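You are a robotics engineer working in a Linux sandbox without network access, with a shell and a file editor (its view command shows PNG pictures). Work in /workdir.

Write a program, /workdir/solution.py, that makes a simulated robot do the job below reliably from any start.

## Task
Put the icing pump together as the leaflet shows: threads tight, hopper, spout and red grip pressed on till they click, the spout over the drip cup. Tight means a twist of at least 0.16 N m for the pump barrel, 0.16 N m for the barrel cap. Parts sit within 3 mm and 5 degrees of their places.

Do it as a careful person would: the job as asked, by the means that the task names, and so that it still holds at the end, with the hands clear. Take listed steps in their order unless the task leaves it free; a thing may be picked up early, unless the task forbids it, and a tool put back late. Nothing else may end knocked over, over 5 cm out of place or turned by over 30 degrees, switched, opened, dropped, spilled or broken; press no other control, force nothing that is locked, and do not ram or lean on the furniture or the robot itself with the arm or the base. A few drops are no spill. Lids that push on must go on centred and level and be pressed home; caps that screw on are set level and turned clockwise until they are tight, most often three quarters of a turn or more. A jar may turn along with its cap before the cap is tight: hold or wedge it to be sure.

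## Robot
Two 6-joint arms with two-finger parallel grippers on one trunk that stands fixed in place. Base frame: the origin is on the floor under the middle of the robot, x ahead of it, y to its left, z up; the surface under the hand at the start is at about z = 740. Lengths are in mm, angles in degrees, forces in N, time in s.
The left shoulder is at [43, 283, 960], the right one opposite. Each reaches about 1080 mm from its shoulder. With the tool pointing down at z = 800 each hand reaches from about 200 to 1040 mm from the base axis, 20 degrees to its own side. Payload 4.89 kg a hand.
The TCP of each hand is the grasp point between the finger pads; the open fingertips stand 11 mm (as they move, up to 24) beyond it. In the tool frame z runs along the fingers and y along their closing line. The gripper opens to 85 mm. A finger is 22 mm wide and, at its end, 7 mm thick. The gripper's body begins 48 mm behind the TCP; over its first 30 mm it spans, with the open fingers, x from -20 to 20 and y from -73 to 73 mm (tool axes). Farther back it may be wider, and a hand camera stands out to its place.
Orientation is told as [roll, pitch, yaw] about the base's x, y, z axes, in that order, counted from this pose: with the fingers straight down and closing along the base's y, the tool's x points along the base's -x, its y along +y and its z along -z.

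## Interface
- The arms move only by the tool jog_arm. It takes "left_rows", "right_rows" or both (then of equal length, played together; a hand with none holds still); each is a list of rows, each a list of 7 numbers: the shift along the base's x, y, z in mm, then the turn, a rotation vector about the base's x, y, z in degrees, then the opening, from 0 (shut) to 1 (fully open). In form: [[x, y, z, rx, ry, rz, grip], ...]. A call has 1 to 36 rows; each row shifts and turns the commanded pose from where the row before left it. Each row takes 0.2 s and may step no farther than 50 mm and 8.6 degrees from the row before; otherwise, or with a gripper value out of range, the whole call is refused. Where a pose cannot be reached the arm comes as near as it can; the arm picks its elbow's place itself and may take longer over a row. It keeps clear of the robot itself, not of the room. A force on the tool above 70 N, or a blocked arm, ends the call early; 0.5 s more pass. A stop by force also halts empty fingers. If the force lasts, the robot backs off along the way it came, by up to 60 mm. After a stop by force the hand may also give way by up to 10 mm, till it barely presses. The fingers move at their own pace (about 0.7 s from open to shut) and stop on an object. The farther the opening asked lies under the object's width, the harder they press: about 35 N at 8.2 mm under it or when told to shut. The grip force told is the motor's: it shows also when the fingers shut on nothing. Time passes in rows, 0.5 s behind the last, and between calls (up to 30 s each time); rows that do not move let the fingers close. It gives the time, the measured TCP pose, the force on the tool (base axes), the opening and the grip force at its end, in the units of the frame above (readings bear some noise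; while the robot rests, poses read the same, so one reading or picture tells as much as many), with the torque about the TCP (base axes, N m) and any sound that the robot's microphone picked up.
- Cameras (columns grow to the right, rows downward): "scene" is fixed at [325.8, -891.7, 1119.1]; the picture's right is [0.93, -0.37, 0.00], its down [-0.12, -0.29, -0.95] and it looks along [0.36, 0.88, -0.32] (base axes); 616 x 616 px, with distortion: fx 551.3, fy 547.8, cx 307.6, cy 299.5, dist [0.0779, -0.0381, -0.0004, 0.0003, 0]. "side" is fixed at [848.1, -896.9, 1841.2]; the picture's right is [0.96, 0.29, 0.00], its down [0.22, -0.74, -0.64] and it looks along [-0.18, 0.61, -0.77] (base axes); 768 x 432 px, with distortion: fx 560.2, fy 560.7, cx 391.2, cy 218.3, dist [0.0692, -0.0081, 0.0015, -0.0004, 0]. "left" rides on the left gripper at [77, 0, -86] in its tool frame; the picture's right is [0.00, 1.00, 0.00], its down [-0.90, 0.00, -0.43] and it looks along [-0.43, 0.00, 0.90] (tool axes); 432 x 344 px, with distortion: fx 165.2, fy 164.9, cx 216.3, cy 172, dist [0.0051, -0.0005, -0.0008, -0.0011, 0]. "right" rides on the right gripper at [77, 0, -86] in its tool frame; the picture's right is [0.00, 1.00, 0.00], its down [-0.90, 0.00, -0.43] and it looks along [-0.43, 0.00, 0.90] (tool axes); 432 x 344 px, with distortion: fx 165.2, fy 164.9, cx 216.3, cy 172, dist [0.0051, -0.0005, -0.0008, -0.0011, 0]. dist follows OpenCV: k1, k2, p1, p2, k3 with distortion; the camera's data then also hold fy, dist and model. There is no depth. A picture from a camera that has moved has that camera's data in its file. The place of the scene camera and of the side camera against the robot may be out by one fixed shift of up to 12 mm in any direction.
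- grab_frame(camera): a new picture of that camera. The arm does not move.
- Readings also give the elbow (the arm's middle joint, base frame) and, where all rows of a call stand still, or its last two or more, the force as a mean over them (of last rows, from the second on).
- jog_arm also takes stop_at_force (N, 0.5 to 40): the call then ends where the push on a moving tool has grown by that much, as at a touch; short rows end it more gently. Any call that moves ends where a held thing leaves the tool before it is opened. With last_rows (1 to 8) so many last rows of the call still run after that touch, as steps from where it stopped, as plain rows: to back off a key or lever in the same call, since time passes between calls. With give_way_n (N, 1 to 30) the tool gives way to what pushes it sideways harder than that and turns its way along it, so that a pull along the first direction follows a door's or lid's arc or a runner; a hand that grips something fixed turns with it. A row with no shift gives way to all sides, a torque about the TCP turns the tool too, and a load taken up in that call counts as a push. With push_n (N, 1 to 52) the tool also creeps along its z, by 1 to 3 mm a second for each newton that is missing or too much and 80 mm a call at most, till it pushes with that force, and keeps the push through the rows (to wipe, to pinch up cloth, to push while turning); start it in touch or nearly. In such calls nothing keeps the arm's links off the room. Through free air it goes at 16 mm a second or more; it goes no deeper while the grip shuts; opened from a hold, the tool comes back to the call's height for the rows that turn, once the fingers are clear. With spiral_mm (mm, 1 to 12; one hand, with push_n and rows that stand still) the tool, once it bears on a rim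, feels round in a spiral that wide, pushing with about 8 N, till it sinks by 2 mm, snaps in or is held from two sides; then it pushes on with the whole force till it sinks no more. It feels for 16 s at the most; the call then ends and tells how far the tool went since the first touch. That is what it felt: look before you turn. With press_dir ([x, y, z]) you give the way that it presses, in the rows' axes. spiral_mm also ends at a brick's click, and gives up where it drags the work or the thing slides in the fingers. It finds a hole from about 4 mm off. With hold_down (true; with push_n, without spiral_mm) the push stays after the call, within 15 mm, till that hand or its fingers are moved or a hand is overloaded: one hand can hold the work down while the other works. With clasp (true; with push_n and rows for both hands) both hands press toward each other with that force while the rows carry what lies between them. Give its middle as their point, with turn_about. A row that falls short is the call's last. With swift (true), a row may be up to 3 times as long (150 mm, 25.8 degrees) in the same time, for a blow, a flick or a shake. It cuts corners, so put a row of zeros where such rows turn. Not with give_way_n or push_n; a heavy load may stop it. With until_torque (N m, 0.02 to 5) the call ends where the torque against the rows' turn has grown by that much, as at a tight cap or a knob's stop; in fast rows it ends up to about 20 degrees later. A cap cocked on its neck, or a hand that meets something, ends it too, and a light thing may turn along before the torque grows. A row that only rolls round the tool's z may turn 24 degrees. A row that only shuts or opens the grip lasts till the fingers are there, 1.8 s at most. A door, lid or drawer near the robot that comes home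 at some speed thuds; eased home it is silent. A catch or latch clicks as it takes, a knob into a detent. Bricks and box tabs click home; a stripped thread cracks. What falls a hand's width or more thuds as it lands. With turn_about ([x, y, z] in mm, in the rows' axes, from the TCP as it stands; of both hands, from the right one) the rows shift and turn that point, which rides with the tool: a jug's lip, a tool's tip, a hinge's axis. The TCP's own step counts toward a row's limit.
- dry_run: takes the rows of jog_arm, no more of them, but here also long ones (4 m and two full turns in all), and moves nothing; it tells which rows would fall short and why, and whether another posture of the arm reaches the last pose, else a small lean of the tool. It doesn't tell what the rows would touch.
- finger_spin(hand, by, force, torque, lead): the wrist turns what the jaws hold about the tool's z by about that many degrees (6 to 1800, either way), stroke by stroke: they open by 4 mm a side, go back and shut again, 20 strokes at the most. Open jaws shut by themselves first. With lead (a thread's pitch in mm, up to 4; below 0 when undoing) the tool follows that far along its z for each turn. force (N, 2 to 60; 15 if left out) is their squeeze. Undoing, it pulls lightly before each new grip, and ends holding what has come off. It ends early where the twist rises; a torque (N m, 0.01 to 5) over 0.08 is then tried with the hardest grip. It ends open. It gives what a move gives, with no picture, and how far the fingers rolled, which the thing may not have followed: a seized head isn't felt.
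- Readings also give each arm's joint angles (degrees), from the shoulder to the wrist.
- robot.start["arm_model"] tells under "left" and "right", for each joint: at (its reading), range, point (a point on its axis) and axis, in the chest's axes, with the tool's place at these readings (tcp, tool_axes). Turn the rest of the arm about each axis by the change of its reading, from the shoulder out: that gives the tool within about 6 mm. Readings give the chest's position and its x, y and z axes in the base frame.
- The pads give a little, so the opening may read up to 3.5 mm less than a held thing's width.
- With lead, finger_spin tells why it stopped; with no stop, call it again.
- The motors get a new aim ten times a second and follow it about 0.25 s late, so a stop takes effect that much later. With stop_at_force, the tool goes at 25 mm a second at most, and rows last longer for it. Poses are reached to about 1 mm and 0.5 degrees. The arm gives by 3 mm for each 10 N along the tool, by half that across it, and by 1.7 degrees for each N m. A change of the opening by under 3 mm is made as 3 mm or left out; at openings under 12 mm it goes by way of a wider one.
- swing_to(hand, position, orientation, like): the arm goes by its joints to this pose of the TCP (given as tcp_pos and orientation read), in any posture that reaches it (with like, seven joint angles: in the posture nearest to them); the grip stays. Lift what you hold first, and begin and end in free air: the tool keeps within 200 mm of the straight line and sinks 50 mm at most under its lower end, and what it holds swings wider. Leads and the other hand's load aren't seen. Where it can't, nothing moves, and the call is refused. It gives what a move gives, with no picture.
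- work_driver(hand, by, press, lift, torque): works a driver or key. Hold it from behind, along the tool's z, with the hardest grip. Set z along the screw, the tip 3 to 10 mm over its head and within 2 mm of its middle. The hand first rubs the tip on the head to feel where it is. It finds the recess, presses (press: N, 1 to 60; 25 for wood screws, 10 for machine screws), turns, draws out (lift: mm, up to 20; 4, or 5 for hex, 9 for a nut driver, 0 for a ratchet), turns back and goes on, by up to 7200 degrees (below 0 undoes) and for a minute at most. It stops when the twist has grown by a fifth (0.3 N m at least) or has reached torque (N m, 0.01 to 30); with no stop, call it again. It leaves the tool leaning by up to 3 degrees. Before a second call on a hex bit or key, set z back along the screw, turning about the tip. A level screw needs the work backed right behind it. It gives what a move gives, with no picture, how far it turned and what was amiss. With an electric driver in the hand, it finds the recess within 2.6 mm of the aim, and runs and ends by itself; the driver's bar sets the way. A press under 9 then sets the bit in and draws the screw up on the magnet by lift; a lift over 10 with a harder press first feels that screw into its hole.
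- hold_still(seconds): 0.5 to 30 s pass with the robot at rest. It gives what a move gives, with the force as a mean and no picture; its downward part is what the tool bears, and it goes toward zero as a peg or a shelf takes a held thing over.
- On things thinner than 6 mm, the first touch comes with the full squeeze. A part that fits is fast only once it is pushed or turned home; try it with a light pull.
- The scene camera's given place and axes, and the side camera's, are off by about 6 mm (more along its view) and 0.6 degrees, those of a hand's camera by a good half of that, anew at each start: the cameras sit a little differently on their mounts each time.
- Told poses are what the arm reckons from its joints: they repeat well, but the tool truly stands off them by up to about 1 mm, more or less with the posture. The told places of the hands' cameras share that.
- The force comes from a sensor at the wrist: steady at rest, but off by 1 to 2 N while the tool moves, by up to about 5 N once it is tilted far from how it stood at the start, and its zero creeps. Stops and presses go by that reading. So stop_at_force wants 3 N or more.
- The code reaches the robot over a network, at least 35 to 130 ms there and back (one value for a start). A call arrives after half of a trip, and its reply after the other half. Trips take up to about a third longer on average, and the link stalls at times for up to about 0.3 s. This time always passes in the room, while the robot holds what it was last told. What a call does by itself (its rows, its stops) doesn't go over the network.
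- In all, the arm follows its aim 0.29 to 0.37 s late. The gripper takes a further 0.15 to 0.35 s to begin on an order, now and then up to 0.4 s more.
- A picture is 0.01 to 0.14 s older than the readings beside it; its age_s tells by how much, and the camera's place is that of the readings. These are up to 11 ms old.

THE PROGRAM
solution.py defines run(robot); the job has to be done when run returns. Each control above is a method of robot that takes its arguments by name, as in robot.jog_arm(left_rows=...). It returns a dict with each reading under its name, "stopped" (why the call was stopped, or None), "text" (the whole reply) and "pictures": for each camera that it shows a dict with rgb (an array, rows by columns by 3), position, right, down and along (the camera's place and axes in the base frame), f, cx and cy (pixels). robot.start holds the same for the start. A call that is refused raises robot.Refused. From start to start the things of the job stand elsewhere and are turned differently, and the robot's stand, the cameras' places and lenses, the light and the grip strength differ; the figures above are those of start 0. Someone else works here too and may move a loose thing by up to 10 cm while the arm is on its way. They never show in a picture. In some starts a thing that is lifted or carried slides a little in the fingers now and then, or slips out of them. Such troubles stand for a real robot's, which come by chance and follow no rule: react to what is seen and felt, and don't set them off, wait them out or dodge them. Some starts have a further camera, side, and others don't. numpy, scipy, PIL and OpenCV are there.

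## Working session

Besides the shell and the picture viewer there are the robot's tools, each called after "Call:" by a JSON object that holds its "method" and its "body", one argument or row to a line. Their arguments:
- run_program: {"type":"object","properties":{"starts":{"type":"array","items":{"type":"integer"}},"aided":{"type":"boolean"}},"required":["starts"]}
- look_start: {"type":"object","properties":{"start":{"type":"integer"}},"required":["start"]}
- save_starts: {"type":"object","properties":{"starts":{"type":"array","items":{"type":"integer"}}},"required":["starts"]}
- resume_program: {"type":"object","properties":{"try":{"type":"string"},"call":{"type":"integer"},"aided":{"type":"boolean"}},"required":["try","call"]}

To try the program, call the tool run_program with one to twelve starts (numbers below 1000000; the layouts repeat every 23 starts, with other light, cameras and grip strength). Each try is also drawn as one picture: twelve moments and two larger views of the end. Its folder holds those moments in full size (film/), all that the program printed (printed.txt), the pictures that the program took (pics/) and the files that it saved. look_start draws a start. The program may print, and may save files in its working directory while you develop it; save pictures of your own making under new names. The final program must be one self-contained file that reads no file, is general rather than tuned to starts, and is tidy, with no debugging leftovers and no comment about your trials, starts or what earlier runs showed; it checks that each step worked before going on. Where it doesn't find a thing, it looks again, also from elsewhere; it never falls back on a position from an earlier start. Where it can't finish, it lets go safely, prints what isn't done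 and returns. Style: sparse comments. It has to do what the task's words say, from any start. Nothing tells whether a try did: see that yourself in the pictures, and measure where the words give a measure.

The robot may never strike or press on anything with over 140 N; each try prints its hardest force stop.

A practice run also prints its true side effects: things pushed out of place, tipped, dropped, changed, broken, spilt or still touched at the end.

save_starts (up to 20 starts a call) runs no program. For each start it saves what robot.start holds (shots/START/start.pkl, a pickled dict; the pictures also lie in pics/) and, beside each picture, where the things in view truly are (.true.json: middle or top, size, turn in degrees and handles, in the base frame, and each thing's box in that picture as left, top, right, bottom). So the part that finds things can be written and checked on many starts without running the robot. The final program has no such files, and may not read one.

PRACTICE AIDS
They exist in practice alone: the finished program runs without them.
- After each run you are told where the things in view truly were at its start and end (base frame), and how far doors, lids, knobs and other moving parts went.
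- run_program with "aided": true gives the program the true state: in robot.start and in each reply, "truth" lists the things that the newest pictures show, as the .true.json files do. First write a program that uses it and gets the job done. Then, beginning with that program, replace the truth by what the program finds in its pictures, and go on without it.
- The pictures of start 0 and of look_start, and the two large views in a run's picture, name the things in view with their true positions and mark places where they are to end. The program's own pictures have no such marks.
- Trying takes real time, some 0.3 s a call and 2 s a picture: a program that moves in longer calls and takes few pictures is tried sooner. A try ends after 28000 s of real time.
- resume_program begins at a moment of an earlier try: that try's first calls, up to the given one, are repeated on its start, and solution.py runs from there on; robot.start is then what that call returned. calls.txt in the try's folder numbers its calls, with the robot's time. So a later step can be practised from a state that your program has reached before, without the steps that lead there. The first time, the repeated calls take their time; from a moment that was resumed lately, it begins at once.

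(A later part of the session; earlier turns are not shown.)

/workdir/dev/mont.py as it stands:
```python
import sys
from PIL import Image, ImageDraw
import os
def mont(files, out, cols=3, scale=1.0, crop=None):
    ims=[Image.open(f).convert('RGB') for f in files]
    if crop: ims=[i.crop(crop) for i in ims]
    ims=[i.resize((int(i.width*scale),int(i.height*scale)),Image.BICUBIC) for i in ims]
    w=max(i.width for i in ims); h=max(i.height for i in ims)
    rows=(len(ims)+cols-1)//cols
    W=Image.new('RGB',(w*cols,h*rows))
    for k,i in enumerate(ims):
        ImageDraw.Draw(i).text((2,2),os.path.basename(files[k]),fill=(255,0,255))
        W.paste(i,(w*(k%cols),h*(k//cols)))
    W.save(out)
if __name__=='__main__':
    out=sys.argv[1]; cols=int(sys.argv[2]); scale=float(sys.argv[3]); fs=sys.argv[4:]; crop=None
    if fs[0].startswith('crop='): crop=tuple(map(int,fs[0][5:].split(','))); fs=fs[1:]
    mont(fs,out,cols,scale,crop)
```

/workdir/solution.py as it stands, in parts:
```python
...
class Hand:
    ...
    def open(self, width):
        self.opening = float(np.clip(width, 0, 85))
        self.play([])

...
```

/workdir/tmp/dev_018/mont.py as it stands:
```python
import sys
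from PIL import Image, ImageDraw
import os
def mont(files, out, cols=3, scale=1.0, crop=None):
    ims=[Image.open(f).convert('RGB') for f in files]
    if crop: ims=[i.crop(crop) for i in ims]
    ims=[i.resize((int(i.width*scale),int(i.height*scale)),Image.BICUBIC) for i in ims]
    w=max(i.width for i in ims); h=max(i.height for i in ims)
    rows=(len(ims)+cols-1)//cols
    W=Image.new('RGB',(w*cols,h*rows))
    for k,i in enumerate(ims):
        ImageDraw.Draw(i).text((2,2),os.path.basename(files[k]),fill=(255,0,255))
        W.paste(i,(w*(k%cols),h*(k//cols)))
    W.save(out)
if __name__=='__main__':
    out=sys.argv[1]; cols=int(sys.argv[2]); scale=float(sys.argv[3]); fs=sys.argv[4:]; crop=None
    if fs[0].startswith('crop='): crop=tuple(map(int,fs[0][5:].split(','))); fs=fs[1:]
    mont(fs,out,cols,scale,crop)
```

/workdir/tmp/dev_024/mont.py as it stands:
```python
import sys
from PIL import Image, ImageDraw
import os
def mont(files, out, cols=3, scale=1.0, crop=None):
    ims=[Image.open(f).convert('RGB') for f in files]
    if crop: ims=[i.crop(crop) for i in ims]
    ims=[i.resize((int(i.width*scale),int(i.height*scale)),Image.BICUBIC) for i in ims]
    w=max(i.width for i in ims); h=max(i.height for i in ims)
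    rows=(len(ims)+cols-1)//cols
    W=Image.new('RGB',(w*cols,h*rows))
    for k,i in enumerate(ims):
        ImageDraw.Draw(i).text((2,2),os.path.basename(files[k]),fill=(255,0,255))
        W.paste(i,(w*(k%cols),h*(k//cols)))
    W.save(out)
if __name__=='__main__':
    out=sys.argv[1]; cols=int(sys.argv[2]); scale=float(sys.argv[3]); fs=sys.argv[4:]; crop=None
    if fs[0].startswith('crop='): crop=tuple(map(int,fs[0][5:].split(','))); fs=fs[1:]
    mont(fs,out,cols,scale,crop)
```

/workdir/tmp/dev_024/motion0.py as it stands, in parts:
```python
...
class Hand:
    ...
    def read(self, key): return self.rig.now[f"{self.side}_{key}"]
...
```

Call:
{"method": "run_program", "body": {
  "starts": [620,621,622,7331,18204,52977,140561,333018,707106,912345]
}}

```text
start 620: the program ran to its end; ended at 1361 s after 468 calls; force stops 0; side effects: none; picture: runs/038_start620/film.png
truly, at the start (base frame, mm): pump base middle [553.0, 25.0, 777.0], turned -155.0 degrees; inlet valve middle [860.0, 308.0, 750.0], turned 141.0 degrees; outlet valve middle [700.0, 306.0, 769.0], turned 170.0 degrees; gasket ring middle [630.0, 299.0, 754.0], turned 176.0 degrees; hopper lid middle [491.0, 385.0, 760.0], turned -3.0 degrees; drip cup middle [708.0, 251.0, 765.0], turned 170.0 degrees; piston middle [600.0, -276.0, 800.0], turned 57.0 degrees; stroke collar middle [514.0, -320.0, 747.0], turned 30.0 degrees; hopper middle [739.0, 431.0, 794.0], turned 111.0 degrees; pump barrel middle [827.0, -234.0, 767.0], turned -58.0 degrees; barrel cap middle [668.0, -438.0, 748.0], turned 71.0 degrees; plunger grip middle [577.0, -396.0, 765.0], turned -19.0 degrees; spout middle [813.0, -345.0, 789.0], turned 46.0 degrees; barrel board middle [675.0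, -280.0, 756.0], turned -90.0 degrees; hopper board middle [669.0, 327.0, 751.0], turned -87.0 degrees; pump leaflet middle [935.0, 30.0, 873.0], turned -90.0 degrees
truly, at the end (base frame, mm): pump base middle [553.0, 25.0, 777.0], turned -155.0 degrees; inlet valve middle [637.0, 31.0, 809.0], turned -134.0 degrees; outlet valve middle [489.0, -38.0, 809.0], turned -28.0 degrees; gasket ring middle [636.0, 30.0, 794.0], turned -101.0 degrees; hopper lid middle [636.0, 30.0, 895.0], turned -152.0 degrees; drip cup middle [457.0, 31.0, 773.0], turned -180.0 degrees; piston middle [557.0, -6.0, 850.0], turned 112.0 degrees; stroke collar middle [557.0, -6.0, 878.0], turned 1.0 degrees; hopper middle [636.0, 30.0, 843.0], turned -42.0 degrees; pump barrel middle [557.0, -7.0, 828.0], turned 10.0 degrees; barrel cap middle [557.0, -7.0, 863.0], turned -109.0 degrees; plunger grip middle [557.0, -6.0, 903.0], turned -171.0 degrees; spout middle [475.0, -9.0, 830.0], turned -155.0 degrees; hopper board middle [669.0, 327.0, 751.0], turned -87.0 degrees
inlet valve: the inlet valve slipped out
The pump is assembled.

start 621: the program ran to its end; ended at 1388 s after 509 calls; force stops 0; side effects: none; picture: runs/038_start621/film.png
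truly, at the start (base frame, mm): pump base middle [648.0, 61.0, 777.0], turned 172.0 degrees; inlet valve middle [495.0, 190.0, 759.0], turned 120.0 degrees; outlet valve middle [705.0, 233.0, 769.0], turned -131.0 degrees; gasket ring middle [659.0, 299.0, 754.0], turned -21.0 degrees; hopper lid middle [540.0, 406.0, 765.0], turned 24.0 degrees; drip cup middle [739.0, 289.0, 765.0], turned 168.0 degrees; piston middle [665.0, -238.0, 800.0], turned 37.0 degrees; stroke collar middle [519.0, -317.0, 747.0], turned -147.0 degrees; hopper middle [738.0, 432.0, 794.0], turned -167.0 degrees; pump barrel middle [549.0, -217.0, 771.0], turned -31.0 degrees; barrel cap middle [727.0, -416.0, 756.0], turned 110.0 degrees; plunger grip middle [618.0, -473.0, 755.0], turned -81.0 degrees; spout middle [850.0, -316.0, 758.0], turned 11.0 degrees; barrel board middle [675.0, -280.0, 756.0], turned -90.0 degrees; hopper board middle [678.0, 325.0, 751.0], turned -89.0 degrees; pump leaflet middle [942.0, 16.0, 873.0], turned -92.0 degrees
truly, at the end (base frame, mm): pump base middle [648.0, 61.0, 777.0], turned 172.0 degrees; inlet valve middle [721.0, 21.0, 809.0], turned 23.0 degrees; outlet valve middle [559.0, 44.0, 809.0], turned 167.0 degrees; gasket ring middle [721.0, 21.0, 794.0], turned -15.0 degrees; hopper lid middle [721.0, 21.0, 895.0], turned -160.0 degrees; drip cup middle [571.0, 119.0, 773.0], turned -27.0 degrees; piston middle [634.0, 32.0, 850.0], turned -78.0 degrees; stroke collar middle [634.0, 33.0, 878.0], turned 129.0 degrees; hopper middle [721.0, 20.0, 843.0], turned 1.0 degrees; pump barrel middle [634.0, 33.0, 828.0], turned 168.0 degrees; barrel cap middle [634.0, 33.0, 863.0], turned -97.0 degrees; plunger grip middle [634.0, 32.0, 903.0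], turned 34.0 degrees; spout middle [564.0, 76.0, 830.0], turned 172.0 degrees; hopper board middle [678.0, 325.0, 751.0], turned -89.0 degrees
cap: the cap slipped out
grip: the grip slipped out
cup: the cup slipped out
spout: the spout slipped out
The pump is assembled.

start 622: the program ran to its end; ended at 1316 s after 491 calls; force stops 0; side effects: none; picture: runs/038_start622/film.png
truly, at the start (base frame, mm): pump base middle [694.0, -16.0, 777.0], turned -92.0 degrees; inlet valve middle [638.0, 172.0, 769.0], turned 166.0 degrees; outlet valve middle [807.0, 273.0, 769.0], turned 98.0 degrees; gasket ring middle [676.0, 262.0, 754.0], turned 26.0 degrees; hopper lid middle [569.0, 311.0, 761.0], turned 8.0 degrees; drip cup middle [762.0, 166.0, 765.0], turned -13.0 degrees; piston middle [802.0, -268.0, 800.0], turned 35.0 degrees; stroke collar middle [565.0, -407.0, 751.0], turned 98.0 degrees; hopper middle [757.0, 416.0, 794.0], turned -47.0 degrees; pump barrel middle [723.0, -493.0, 762.0], turned -114.0 degrees; barrel cap middle [646.0, -193.0, 756.0], turned 80.0 degrees; plunger grip middle [936.0, -281.0, 755.0], turned 75.0 degrees; spout middle [889.0, -426.0, 757.0], turned 147.0 degrees; hopper board middle [730.0, 293.0, 751.0], turned -89.0 degrees; barrel board middle [725.0, -330.0, 756.0], turned -90.0 degrees; pump leaflet middle [985.0, -20.0, 873.0], turned -90.0 degrees
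truly, at the end (base frame, mm): pump base middle [694.0, -16.0, 777.0], turned -92.0 degrees; inlet valve middle [727.0, 62.0, 809.0], turned 137.0 degrees; outlet valve middle [721.0, -101.0, 809.0], turned 167.0 degrees; gasket ring middle [726.0, 61.0, 794.0], turned -21.0 degrees; hopper lid middle [726.0, 61.0, 895.0], turned -76.0 degrees; drip cup middle [645.0, -99.0, 773.0], turned -33.0 degrees; piston middle [724.0, -27.0, 850.0], turned 119.0 degrees; stroke collar middle [724.0, -27.0, 878.0], turned 119.0 degrees; hopper middle [726.0, 61.0, 843.0], turned -126.0 degrees; pump barrel middle [723.0, -27.0, 828.0], turned -115.0 degrees; barrel cap middle [723.0, -27.0, 863.0], turned -15.0 degrees; plunger grip middle [724.0, -27.0, 903.0], turned -6.0 degrees; spout middle [688.0, -101.0, 830.0], turned -92.0 degrees
The pump is assembled.

start 7331: the program ran to its end; ended at 1226 s after 428 calls; force stops 0; side effects: none; picture: runs/038_start7331/film.png
truly, at the start (base frame, mm): pump base middle [602.0, 25.0, 777.0], turned 46.0 degrees; inlet valve middle [569.0, 444.0, 769.0], turned 175.0 degrees; outlet valve middle [619.0, 223.0, 769.0], turned -142.0 degrees; gasket ring middle [641.0, 366.0, 754.0], turned 99.0 degrees; hopper lid middle [490.0, 363.0, 755.0], turned 178.0 degrees; drip cup middle [686.0, 218.0, 765.0], turned 169.0 degrees; piston middle [672.0, -284.0, 800.0], turned -166.0 degrees; stroke collar middle [518.0, -331.0, 751.0], turned 85.0 degrees; hopper middle [720.0, 458.0, 794.0], turned 96.0 degrees; pump barrel middle [765.0, -212.0, 787.0], turned -88.0 degrees; barrel cap middle [513.0, -189.0, 753.0], turned -54.0 degrees; plunger grip middle [554.0, -420.0, 765.0], turned -10.0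 degrees; spout middle [819.0, -307.0, 757.0], turned -149.0 degrees; barrel board middle [677.0, -291.0, 756.0], turned -88.0 degrees; hopper board middle [677.0, 336.0, 751.0], turned -92.0 degrees
truly, at the end (base frame, mm): pump base middle [602.0, 25.0, 777.0], turned 46.0 degrees; inlet valve middle [526.0, -10.0, 809.0], turned -141.0 degrees; outlet valve middle [639.0, 107.0, 809.0], turned 153.0 degrees; gasket ring middle [527.0, -10.0, 794.0], turned -2.0 degrees; hopper lid middle [526.0, -10.0, 895.0], turned -131.0 degrees; drip cup middle [694.0, 53.0, 773.0], turned 10.0 degrees; piston middle [588.0, 53.0, 850.0], turned -55.0 degrees; stroke collar middle [588.0, 53.0, 878.0], turned 63.0 degrees; hopper middle [526.0, -10.0, 843.0], turned 131.0 degrees; pump barrel middle [587.0, 53.0, 828.0], turned -35.0 degrees; barrel cap middle [587.0, 53.0, 863.0], turned 11.0 degrees; plunger grip middle [588.0, 53.0, 903.0], turned 53.0 degrees; spout middle [663.0, 85.0, 830.0], turned 46.0 degrees; hopper board middle [677.0, 336.0, 751.0], turned -92.0 degrees
The pump is assembled.

start 18204: the program ran to its end; ended at 1326 s after 457 calls; force stops 0; side effects: none; picture: runs/038_start18204/film.png
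truly, at the start (base frame, mm): pump base middle [640.0, -23.0, 777.0], turned 25.0 degrees; inlet valve middle [548.0, 203.0, 769.0], turned 26.0 degrees; outlet valve middle [633.0, 380.0, 769.0], turned -148.0 degrees; gasket ring middle [665.0, 275.0, 754.0], turned -90.0 degrees; hopper lid middle [516.0, 323.0, 762.0], turned 149.0 degrees; drip cup middle [683.0, 178.0, 765.0], turned -39.0 degrees; piston middle [613.0, -257.0, 800.0], turned 162.0 degrees; stroke collar middle [520.0, -363.0, 747.0], turned -67.0 degrees; hopper middle [757.0, 291.0, 794.0], turned -100.0 degrees; pump barrel middle [832.0, -421.0, 767.0], turned -16.0 degrees; barrel cap middle [518.0, -245.0, 754.0], turned 101.0 degrees; plunger grip middle [798.0, -279.0, 765.0], turned 90.0 degrees; spout middle [697.0, -454.0, 757.0], turned 106.0 degrees; barrel board middle [675.0, -330.0, 756.0], turned -90.0 degrees; hopper board middle [675.0, 290.0, 751.0], turned -90.0 degrees
truly, at the end (base frame, mm): pump base middle [640.0, -23.0, 777.0], turned 25.0 degrees; inlet valve middle [557.0, -29.0, 809.0], turned -83.0 degrees; outlet valve middle [705.0, 39.0, 809.0], turned -157.0 degrees; gasket ring middle [556.0, -29.0, 794.0], turned -110.0 degrees; hopper lid middle [555.0, -28.0, 895.0], turned -179.0 degrees; drip cup middle [736.0, -29.0, 773.0], turned 44.0 degrees; piston middle [637.0, 8.0, 850.0], turned -129.0 degrees; stroke collar middle [637.0, 8.0, 878.0], turned 69.0 degrees; hopper middle [557.0, -28.0, 843.0], turned -67.0 degrees; pump barrel middle [637.0, 8.0, 828.0], turned 11.0 degrees; barrel cap middle [637.0, 8.0, 863.0], turned 117.0 degrees; plunger grip middle [637.0, 8.0, 903.0], turned 177.0 degrees; spout middle [718.0, 10.0, 830.0],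 turned 24.0 degrees; barrel board middle [675.0, -330.0, 756.0], turned -90.0 degrees
The pump is assembled.

start 52977: the program ran to its end; ended at 1209 s after 426 calls; force stops 0; side effects: none; picture: runs/038_start52977/film.png
truly, at the start (base frame, mm): pump base middle [635.0, -59.0, 777.0], turned 15.0 degrees; inlet valve middle [885.0, 195.0, 759.0], turned 59.0 degrees; outlet valve middle [707.0, 175.0, 769.0], turned 47.0 degrees; gasket ring middle [691.0, 252.0, 754.0], turned -125.0 degrees; hopper lid middle [545.0, 292.0, 760.0], turned 154.0 degrees; drip cup middle [772.0, 177.0, 765.0], turned 5.0 degrees; piston middle [651.0, -444.0, 800.0], turned -78.0 degrees; stroke collar middle [570.0, -403.0, 747.0], turned 154.0 degrees; hopper middle [796.0, 273.0, 794.0], turned -90.0 degrees; pump barrel middle [553.0, -251.0, 761.0], turned 141.0 degrees; barrel cap middle [635.0, -300.0, 758.0], turned -90.0 degrees; plunger grip middle [725.0, -611.0, 755.0], turned -44.0 degrees; spout middle [604.0, -521.0, 758.0], turned -124.0 degrees; hopper board middle [721.0, 213.0, 751.0], turned -90.0 degrees; barrel board middle [725.0, -380.0, 756.0], turned -90.0 degrees
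truly, at the end (base frame, mm): pump base middle [635.0, -59.0, 777.0], turned 15.0 degrees; inlet valve middle [552.0, -51.0, 809.0], turned -123.0 degrees; outlet valve middle [709.0, -8.0, 809.0], turned -68.0 degrees; gasket ring middle [552.0, -50.0, 794.0], turned 158.0 degrees; hopper lid middle [552.0, -51.0, 895.0], turned 170.0 degrees; drip cup middle [729.0, -81.0, 773.0], turned 161.0 degrees; piston middle [637.0, -28.0, 850.0], turned 68.0 degrees; stroke collar middle [637.0, -28.0, 878.0], turned -122.0 degrees; hopper middle [552.0, -50.0, 843.0], turned -85.0 degrees; pump barrel middle [637.0, -27.0, 828.0], turned 26.0 degrees; barrel cap middle [637.0, -27.0, 863.0], turned -17.0 degrees; plunger grip middle [637.0, -28.0, 903.0], turned 1.0 degrees; spout middle [718.0, -39.0, 830.0], turned 15.0 degrees; barrel board middle [725.0, -380.0, 756.0], turned -90.0 degrees
The pump is assembled.

start 140561: the program ran to its end; ended at 1221 s after 413 calls; force stops 0; side effects: none; picture: runs/038_start140561/film.png
truly, at the start (base frame, mm): pump base middle [635.0, -59.0, 777.0], turned 15.0 degrees; inlet valve middle [885.0, 195.0, 759.0], turned 59.0 degrees; outlet valve middle [707.0, 176.0, 769.0], turned 47.0 degrees; gasket ring middle [691.0, 252.0, 754.0], turned -125.0 degrees; hopper lid middle [545.0, 292.0, 760.0], turned 154.0 degrees; drip cup middle [772.0, 178.0, 765.0], turned 5.0 degrees; piston middle [651.0, -444.0, 800.0], turned -78.0 degrees; stroke collar middle [570.0, -403.0, 747.0], turned 154.0 degrees; hopper middle [796.0, 274.0, 794.0], turned -90.0 degrees; pump barrel middle [553.0, -251.0, 761.0], turned 141.0 degrees; barrel cap middle [635.0, -300.0, 758.0], turned -90.0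 degrees; plunger grip middle [725.0, -611.0, 755.0], turned -43.0 degrees; spout middle [604.0, -521.0, 758.0], turned -124.0 degrees; barrel board middle [725.0, -380.0, 756.0], turned -90.0 degrees; hopper board middle [721.0, 214.0, 751.0], turned -90.0 degrees
truly, at the end (base frame, mm): pump base middle [635.0, -59.0, 777.0], turned 15.0 degrees; inlet valve middle [552.0, -50.0, 809.0], turned -178.0 degrees; outlet valve middle [709.0, -7.0, 809.0], turned 62.0 degrees; gasket ring middle [552.0, -50.0, 794.0], turned -107.0 degrees; hopper lid middle [553.0, -51.0, 895.0], turned -172.0 degrees; drip cup middle [730.0, -81.0, 773.0], turned 148.0 degrees; piston middle [637.0, -27.0, 850.0], turned -77.0 degrees; stroke collar middle [637.0, -27.0, 878.0], turned -88.0 degrees; hopper middle [552.0, -50.0, 843.0], turned -92.0 degrees; pump barrel middle [637.0, -27.0, 828.0], turned 18.0 degrees; barrel cap middle [637.0, -27.0, 863.0], turned 157.0 degrees; plunger grip middle [637.0, -27.0, 903.0], turned 10.0 degrees; spout middle [718.0, -38.0, 830.0], turned 16.0 degrees; barrel board middle [725.0, -380.0, 756.0], turned -90.0 degrees
The pump is assembled.

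start 333018: the program ran to its end; ended at 1446 s after 518 calls; force stops 0; side effects: none; picture: runs/038_start333018/film.png
truly, at the start (base frame, mm): pump base middle [694.0, -16.0, 777.0], turned -92.0 degrees; inlet valve middle [638.0, 172.0, 769.0], turned 166.0 degrees; outlet valve middle [807.0, 273.0, 769.0], turned 98.0 degrees; gasket ring middle [676.0, 262.0, 754.0], turned 26.0 degrees; hopper lid middle [569.0, 311.0, 761.0], turned 8.0 degrees; drip cup middle [762.0, 166.0, 765.0], turned -13.0 degrees; piston middle [802.0, -268.0, 800.0], turned 35.0 degrees; stroke collar middle [565.0, -407.0, 751.0], turned 98.0 degrees; hopper middle [757.0, 416.0, 794.0], turned -47.0 degrees; pump barrel middle [723.0, -493.0, 762.0], turned -114.0 degrees; barrel cap middle [646.0, -193.0, 756.0], turned 80.0 degrees; plunger grip middle [936.0, -281.0, 755.0], turned 75.0 degrees; spout middle [889.0, -426.0, 757.0], turned 147.0 degrees; hopper board middle [730.0, 293.0, 751.0], turned -89.0 degrees; barrel board middle [725.0, -330.0, 756.0], turned -90.0 degrees
truly, at the end (base frame, mm): pump base middle [694.0, -16.0, 777.0], turned -92.0 degrees; inlet valve middle [726.0, 61.0, 809.0], turned 175.0 degrees; outlet valve middle [721.0, -103.0, 809.0], turned 105.0 degrees; gasket ring middle [727.0, 61.0, 794.0], turned -46.0 degrees; hopper lid middle [725.0, 60.0, 895.0], turned -101.0 degrees; drip cup middle [644.0, -99.0, 773.0], turned 12.0 degrees; piston middle [723.0, -26.0, 850.0], turned 166.0 degrees; stroke collar middle [723.0, -27.0, 878.0], turned -98.0 degrees; hopper middle [726.0, 61.0, 843.0], turned -144.0 degrees; pump barrel middle [723.0, -27.0, 828.0], turned -31.0 degrees; barrel cap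 middle [723.0, -27.0, 863.0], turned 164.0 degrees; plunger grip middle [723.0, -26.0, 903.0], turned -36.0 degrees; spout middle [688.0, -101.0, 830.0], turned -92.0 degrees
barrel: the barrel slipped out
barrel: the barrel slipped out
outlet valve: the outlet valve slipped out
lid: the lid slipped out
The pump is assembled.

start 707106: the program ran to its end; ended at 1216 s after 435 calls; force stops 0; side effects: none; picture: runs/038_start707106/film.png
truly, at the start (base frame, mm): pump base middle [602.0, 25.0, 777.0], turned 46.0 degrees; inlet valve middle [569.0, 444.0, 769.0], turned 175.0 degrees; outlet valve middle [619.0, 223.0, 769.0], turned -142.0 degrees; gasket ring middle [641.0, 366.0, 754.0], turned 99.0 degrees; hopper lid middle [490.0, 363.0, 755.0], turned 178.0 degrees; drip cup middle [686.0, 218.0, 765.0], turned 169.0 degrees; piston middle [672.0, -284.0, 800.0], turned -166.0 degrees; stroke collar middle [518.0, -331.0, 751.0], turned 85.0 degrees; hopper middle [720.0, 458.0, 794.0], turned 96.0 degrees; pump barrel middle [765.0, -212.0, 787.0], turned -88.0 degrees; barrel cap middle [513.0, -189.0, 753.0], turned -54.0 degrees; plunger grip middle [554.0, -420.0, 765.0], turned -10.0 degrees; spout middle [819.0, -307.0, 757.0], turned -149.0 degrees; barrel board middle [677.0, -291.0, 756.0], turned -88.0 degrees; hopper board middle [677.0, 336.0, 751.0], turned -92.0 degrees; pump leaflet middle [935.0, 30.0, 873.0], turned -90.0 degrees
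truly, at the end (base frame, mm): pump base middle [602.0, 25.0, 777.0], turned 46.0 degrees; inlet valve middle [525.0, -10.0, 809.0], turned 172.0 degrees; outlet valve middle [640.0, 106.0, 809.0], turned 138.0 degrees; gasket ring middle [527.0, -10.0, 794.0], turned 11.0 degrees; hopper lid middle [526.0, -11.0, 895.0], turned -116.0 degrees; drip cup middle [694.0, 53.0, 773.0], turned -168.0 degrees; piston middle [588.0, 53.0, 850.0], turned -28.0 degrees; stroke collar middle [588.0, 53.0, 878.0], turned 166.0 degrees; hopper middle [526.0, -10.0, 843.0], turned 138.0 degrees; pump barrel middle [587.0, 53.0, 828.0], turned 7.0 degrees; barrel cap middle [587.0, 53.0, 863.0], turned 74.0 degrees; plunger grip middle [588.0, 53.0, 903.0], turned 49.0 degrees; spout middle [663.0, 84.0, 830.0], turned 46.0 degrees; hopper board middle [677.0, 336.0, 751.0], turned -92.0 degrees
The pump is assembled.

start 912345: the program ran to its end; ended at 1307 s after 459 calls; force stops 0; side effects: none; picture: runs/038_start912345/film.png
truly, at the start (base frame, mm): pump base middle [608.0, 81.0, 777.0], turned 119.0 degrees; inlet valve middle [894.0, 460.0, 759.0], turned -128.0 degrees; outlet valve middle [669.0, 501.0, 769.0], turned 140.0 degrees; gasket ring middle [714.0, 371.0, 754.0], turned -90.0 degrees; hopper lid middle [621.0, 423.0, 765.0], turned -95.0 degrees; drip cup middle [793.0, 359.0, 765.0], turned 168.0 degrees; piston middle [719.0, -151.0, 800.0], turned 55.0 degrees; stroke collar middle [621.0, -207.0, 757.0], turned -166.0 degrees; hopper middle [772.0, 493.0, 794.0], turned -87.0 degrees; pump barrel middle [843.0, -163.0, 771.0], turned 115.0 degrees; barrel cap middle [874.0, -271.0, 756.0], turned -110.0 degrees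; plunger grip middle [905.0, -360.0, 755.0], turned 64.0 degrees; spout middle [704.0, -380.0, 757.0], turned 161.0 degrees; barrel board middle [725.0, -230.0, 756.0], turned -90.0 degrees; hopper board middle [724.0, 386.0, 751.0], turned -90.0 degrees
truly, at the end (base frame, mm): pump base middle [608.0, 81.0, 777.0], turned 119.0 degrees; inlet valve middle [620.0, -2.0, 809.0], turned -97.0 degrees; outlet valve middle [541.0, 142.0, 809.0], turned 0.0 degrees; gasket ring middle [620.0, -1.0, 794.0], turned 143.0 degrees; hopper lid middle [621.0, -1.0, 895.0], turned 33.0 degrees; drip cup middle [607.0, 178.0, 773.0], turned 103.0 degrees; piston middle [577.0, 76.0, 850.0], turned 159.0 degrees; stroke collar middle [577.0, 76.0, 878.0], turned -34.0 degrees; hopper middle [619.0, -1.0, 843.0], turned 35.0 degrees; pump barrel middle [577.0, 76.0, 828.0], turned 56.0 degrees; barrel cap middle [577.0, 76.0, 863.0], turned -171.0 degrees; plunger grip middle [576.0, 76.0, 903.0], turned -34.0 degrees; spout middle [569.0, 157.0, 830.0], turned 119.0 degrees; hopper board middle [724.0, 386.0, 751.0], turned -90.0 degrees
The pump is assembled.
```

```bash
cd /workdir; md5sum solution.py; python - <<'E'
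s=open('tmp/chk036.py').read(); a=s.index('R={'); b=s.index('for s,')
R='''R={620:((553,25,-155),-155,'637 31 809 489 -38 809 636 30 794 636 30 895 457 31 773 557 -6 850 557 -6 878 636 30 843 557 -7 828 557 -7 863 557 -6 903 475 -9 830'),
621:((648,61,172),172,'721 21 809 559 44 809 721 21 794 721 21 895 571 119 773 634 32 850 634 33 878 721 20 843 634 33 828 634 33 863 634 32 903 564 76 830'),
622:((694,-16,-92),-92,'727 62 809 721 -101 809 726 61 794 726 61 895 645 -99 773 724 -27 850 724 -27 878 726 61 843 723 -27 828 723 -27 863 724 -27 903 688 -101 830'),
7331:((602,25,46),46,'526 -10 809 639 107 809 527 -10 794 526 -10 895 694 53 773 588 53 850 588 53 878 526 -10 843 587 53 828 587 53 863 588 53 903 663 85 830'),
18204:((640,-23,25),24,'557 -29 809 705 39 809 556 -29 794 555 -28 895 736 -29 773 637 8 850 637 8 878 557 -28 843 637 8 828 637 8 863 637 8 903 718 10 830'),
52977:((635,-59,15),15,'552 -51 809 709 -8 809 552 -50 794 552 -51 895 729 -81 773 637 -28 850 637 -28 878 552 -50 843 637 -27 828 637 -27 863 637 -28 903 718 -39 830'),
140561:((635,-59,15),16,'552 -50 809 709 -7 809 552 -50 794 553 -51 895 730 -81 773 637 -27 850 637 -27 878 552 -50 843 637 -27 828 637 -27 863 637 -27 903 718 -38 830'),
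333018:((694,-16,-92),-92,'726 61 809 721 -103 809 727 61 794 725 60 895 644 -99 773 723 -26 850 723 -27 878 726 61 843 723 -27 828 723 -27 863 723 -26 903 688 -101 830'),
707106:((602,25,46),46,'525 -10 809 640 106 809 527 -10 794 526 -11 895 694 53 773 588 53 850 588 53 878 526 -10 843 587 53 828 587 53 863 588 53 903 663 84 830'),
912345:((608,81,119),119,'620 -2 809 541 142 809 620 -1 794 621 -1 895 607 178 773 577 76 850 577 76 878 619 -1 843 577 76 828 577 76 863 576 76 903 569 157 830')}
'''
exec(s[:a]+R+s[b:])
E
echo; grep -l "slipped out" runs/03[678]_*/printed.txt | wc -l; cat runs/03[678]_*/printed.txt | sed -E 's/^[^:]*: //; s/the .* slipped out/slipped out/' | sort | uniq -c
for r in runs/03[678]_*; do cmp -s $r/solution.py solution.py || echo differs $r; done
echo; grep -nE "open\(['\"]|pickle|np\.load|imread|dbg|truth|start [0-9]|trial" solution.py; grep -c . solution.py; grep -n "#" solution.py | cut -c1-150; python dev/mont.py tmp/m.png 3 0.8 runs/038_start621/film/11_* runs/038_start333018/film/11_* runs/038_start620/film/11_* runs/038_start912345/film/11_* runs/037_start614/film/11_* runs/037_start612/film/11_*
```

```text
fdcc8cd8cf13200abef4473739999d0d  solution.py
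620 worst 0.9 mm (ring) dz 0.0 spout yaw off 0
621 worst 1.1 mm (outlet) dz 0.0 spout yaw off 0
622 worst 1.1 mm (inlet) dz 0.0 spout yaw off 0
7331 worst 1.2 mm (cup) dz 0.0 spout yaw off 0
18204 worst 1.8 mm (lid) dz 0.0 spout yaw off -1
52977 worst 0.8 mm (inlet) dz 0.0 spout yaw off 0
140561 worst 1.4 mm (spout) dz 0.0 spout yaw off 1
333018 worst 1.9 mm (lid) dz 0.0 spout yaw off 0
707106 worst 1.3 mm (inlet) dz 0.0 spout yaw off 0
912345 worst 1.6 mm (lid) dz 0.0 spout yaw off 0

10
     30 The pump is assembled.
      1 it does not go on
      7 it has moved
     20 slipped out
      1 the fingers met something
      2 the grip missed
      1 the left hand did not get where it was sent

1393
12:# ---------------------------------------------------------------- geometry (mm, degrees)
111:# ---------------------------------------------------------------- the robot's build
153:# balls (x, y, z, radius) round the gripper's body, its camera and the wrist
212:# ---------------------------------------------------------------- shapes
324:# ---------------------------------------------------------------- seeing
326:# ranges of hue, saturation and brightness
412:            rgb = np.minimum(self.rgb / 255 / white, 1 / white.max())  # what is burnt out stays white
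609:# ---------------------------------------------------------------- the things of the job
752:# Where a part is gripped: its width there, from low to high along its axis, how far off the axis, from which sides
753:# if not from any, and the opening to ask for. The first hold of each part is the one it is fitted with.
780:SEATS = {  # in the leaflet's order
796:# ---------------------------------------------------------------- moving
799:SKIM = 10  # a load travels this far over what is below it
800:SAFE = TABLE + 120  # an empty hand travels above all loose parts
831:        if low:  # a load that has slid down to the floor must still clear what comes next
1012:# ---------------------------------------------------------------- choosing a grasp
1014:# tool: the tool's pose in the part's frame; goal: where the part is to go; seats: whether that is its seat
1119:# ---------------------------------------------------------------- finding things
1337:# ---------------------------------------------------------------- the job
1340:MISHAPS = Trouble, ValueError, IndexError  # the last two come of a search that has nothing to choose from
1341:PRESSES = {"grip": (30, 0), "hopper": (88, 75)}  # the height of the face to press on, and the fingers' opening
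1510:            if part.name == "lid":  # its bevel takes it in once it is let go; feeling round would lever the hopper off
```

View /workdir/tmp/m.png

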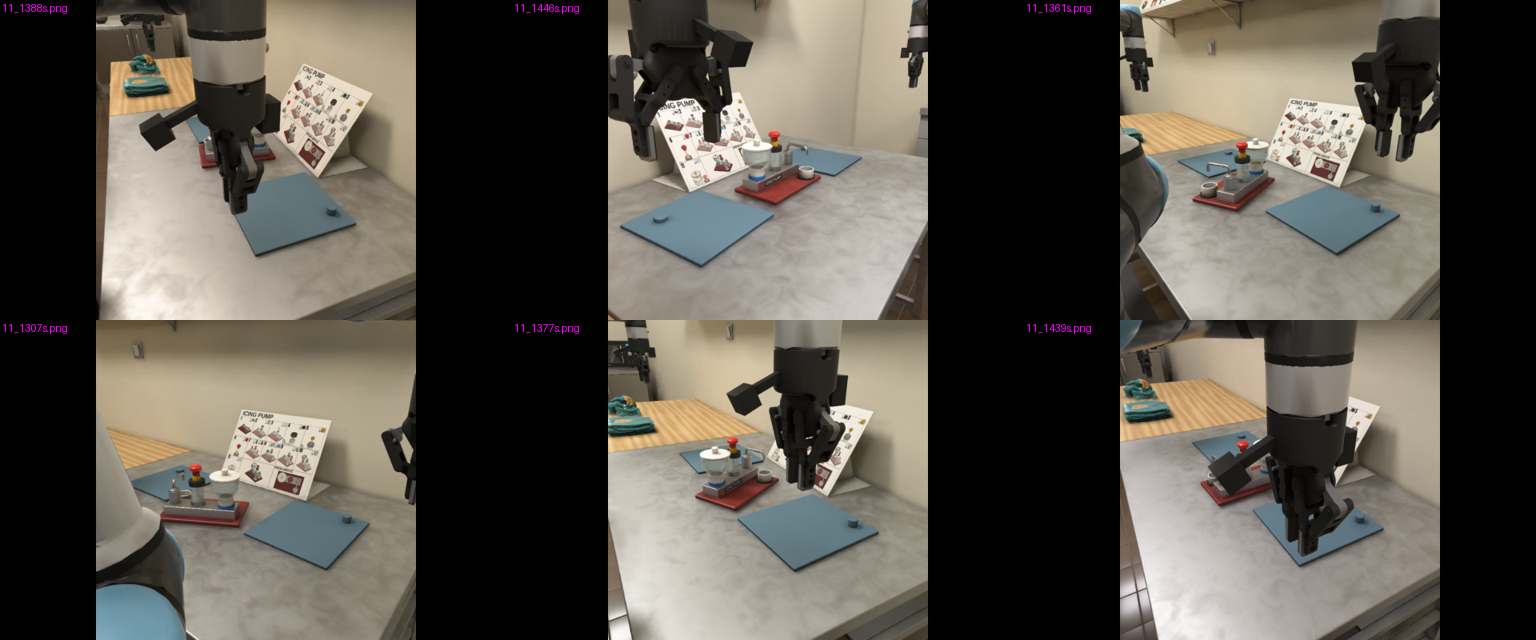

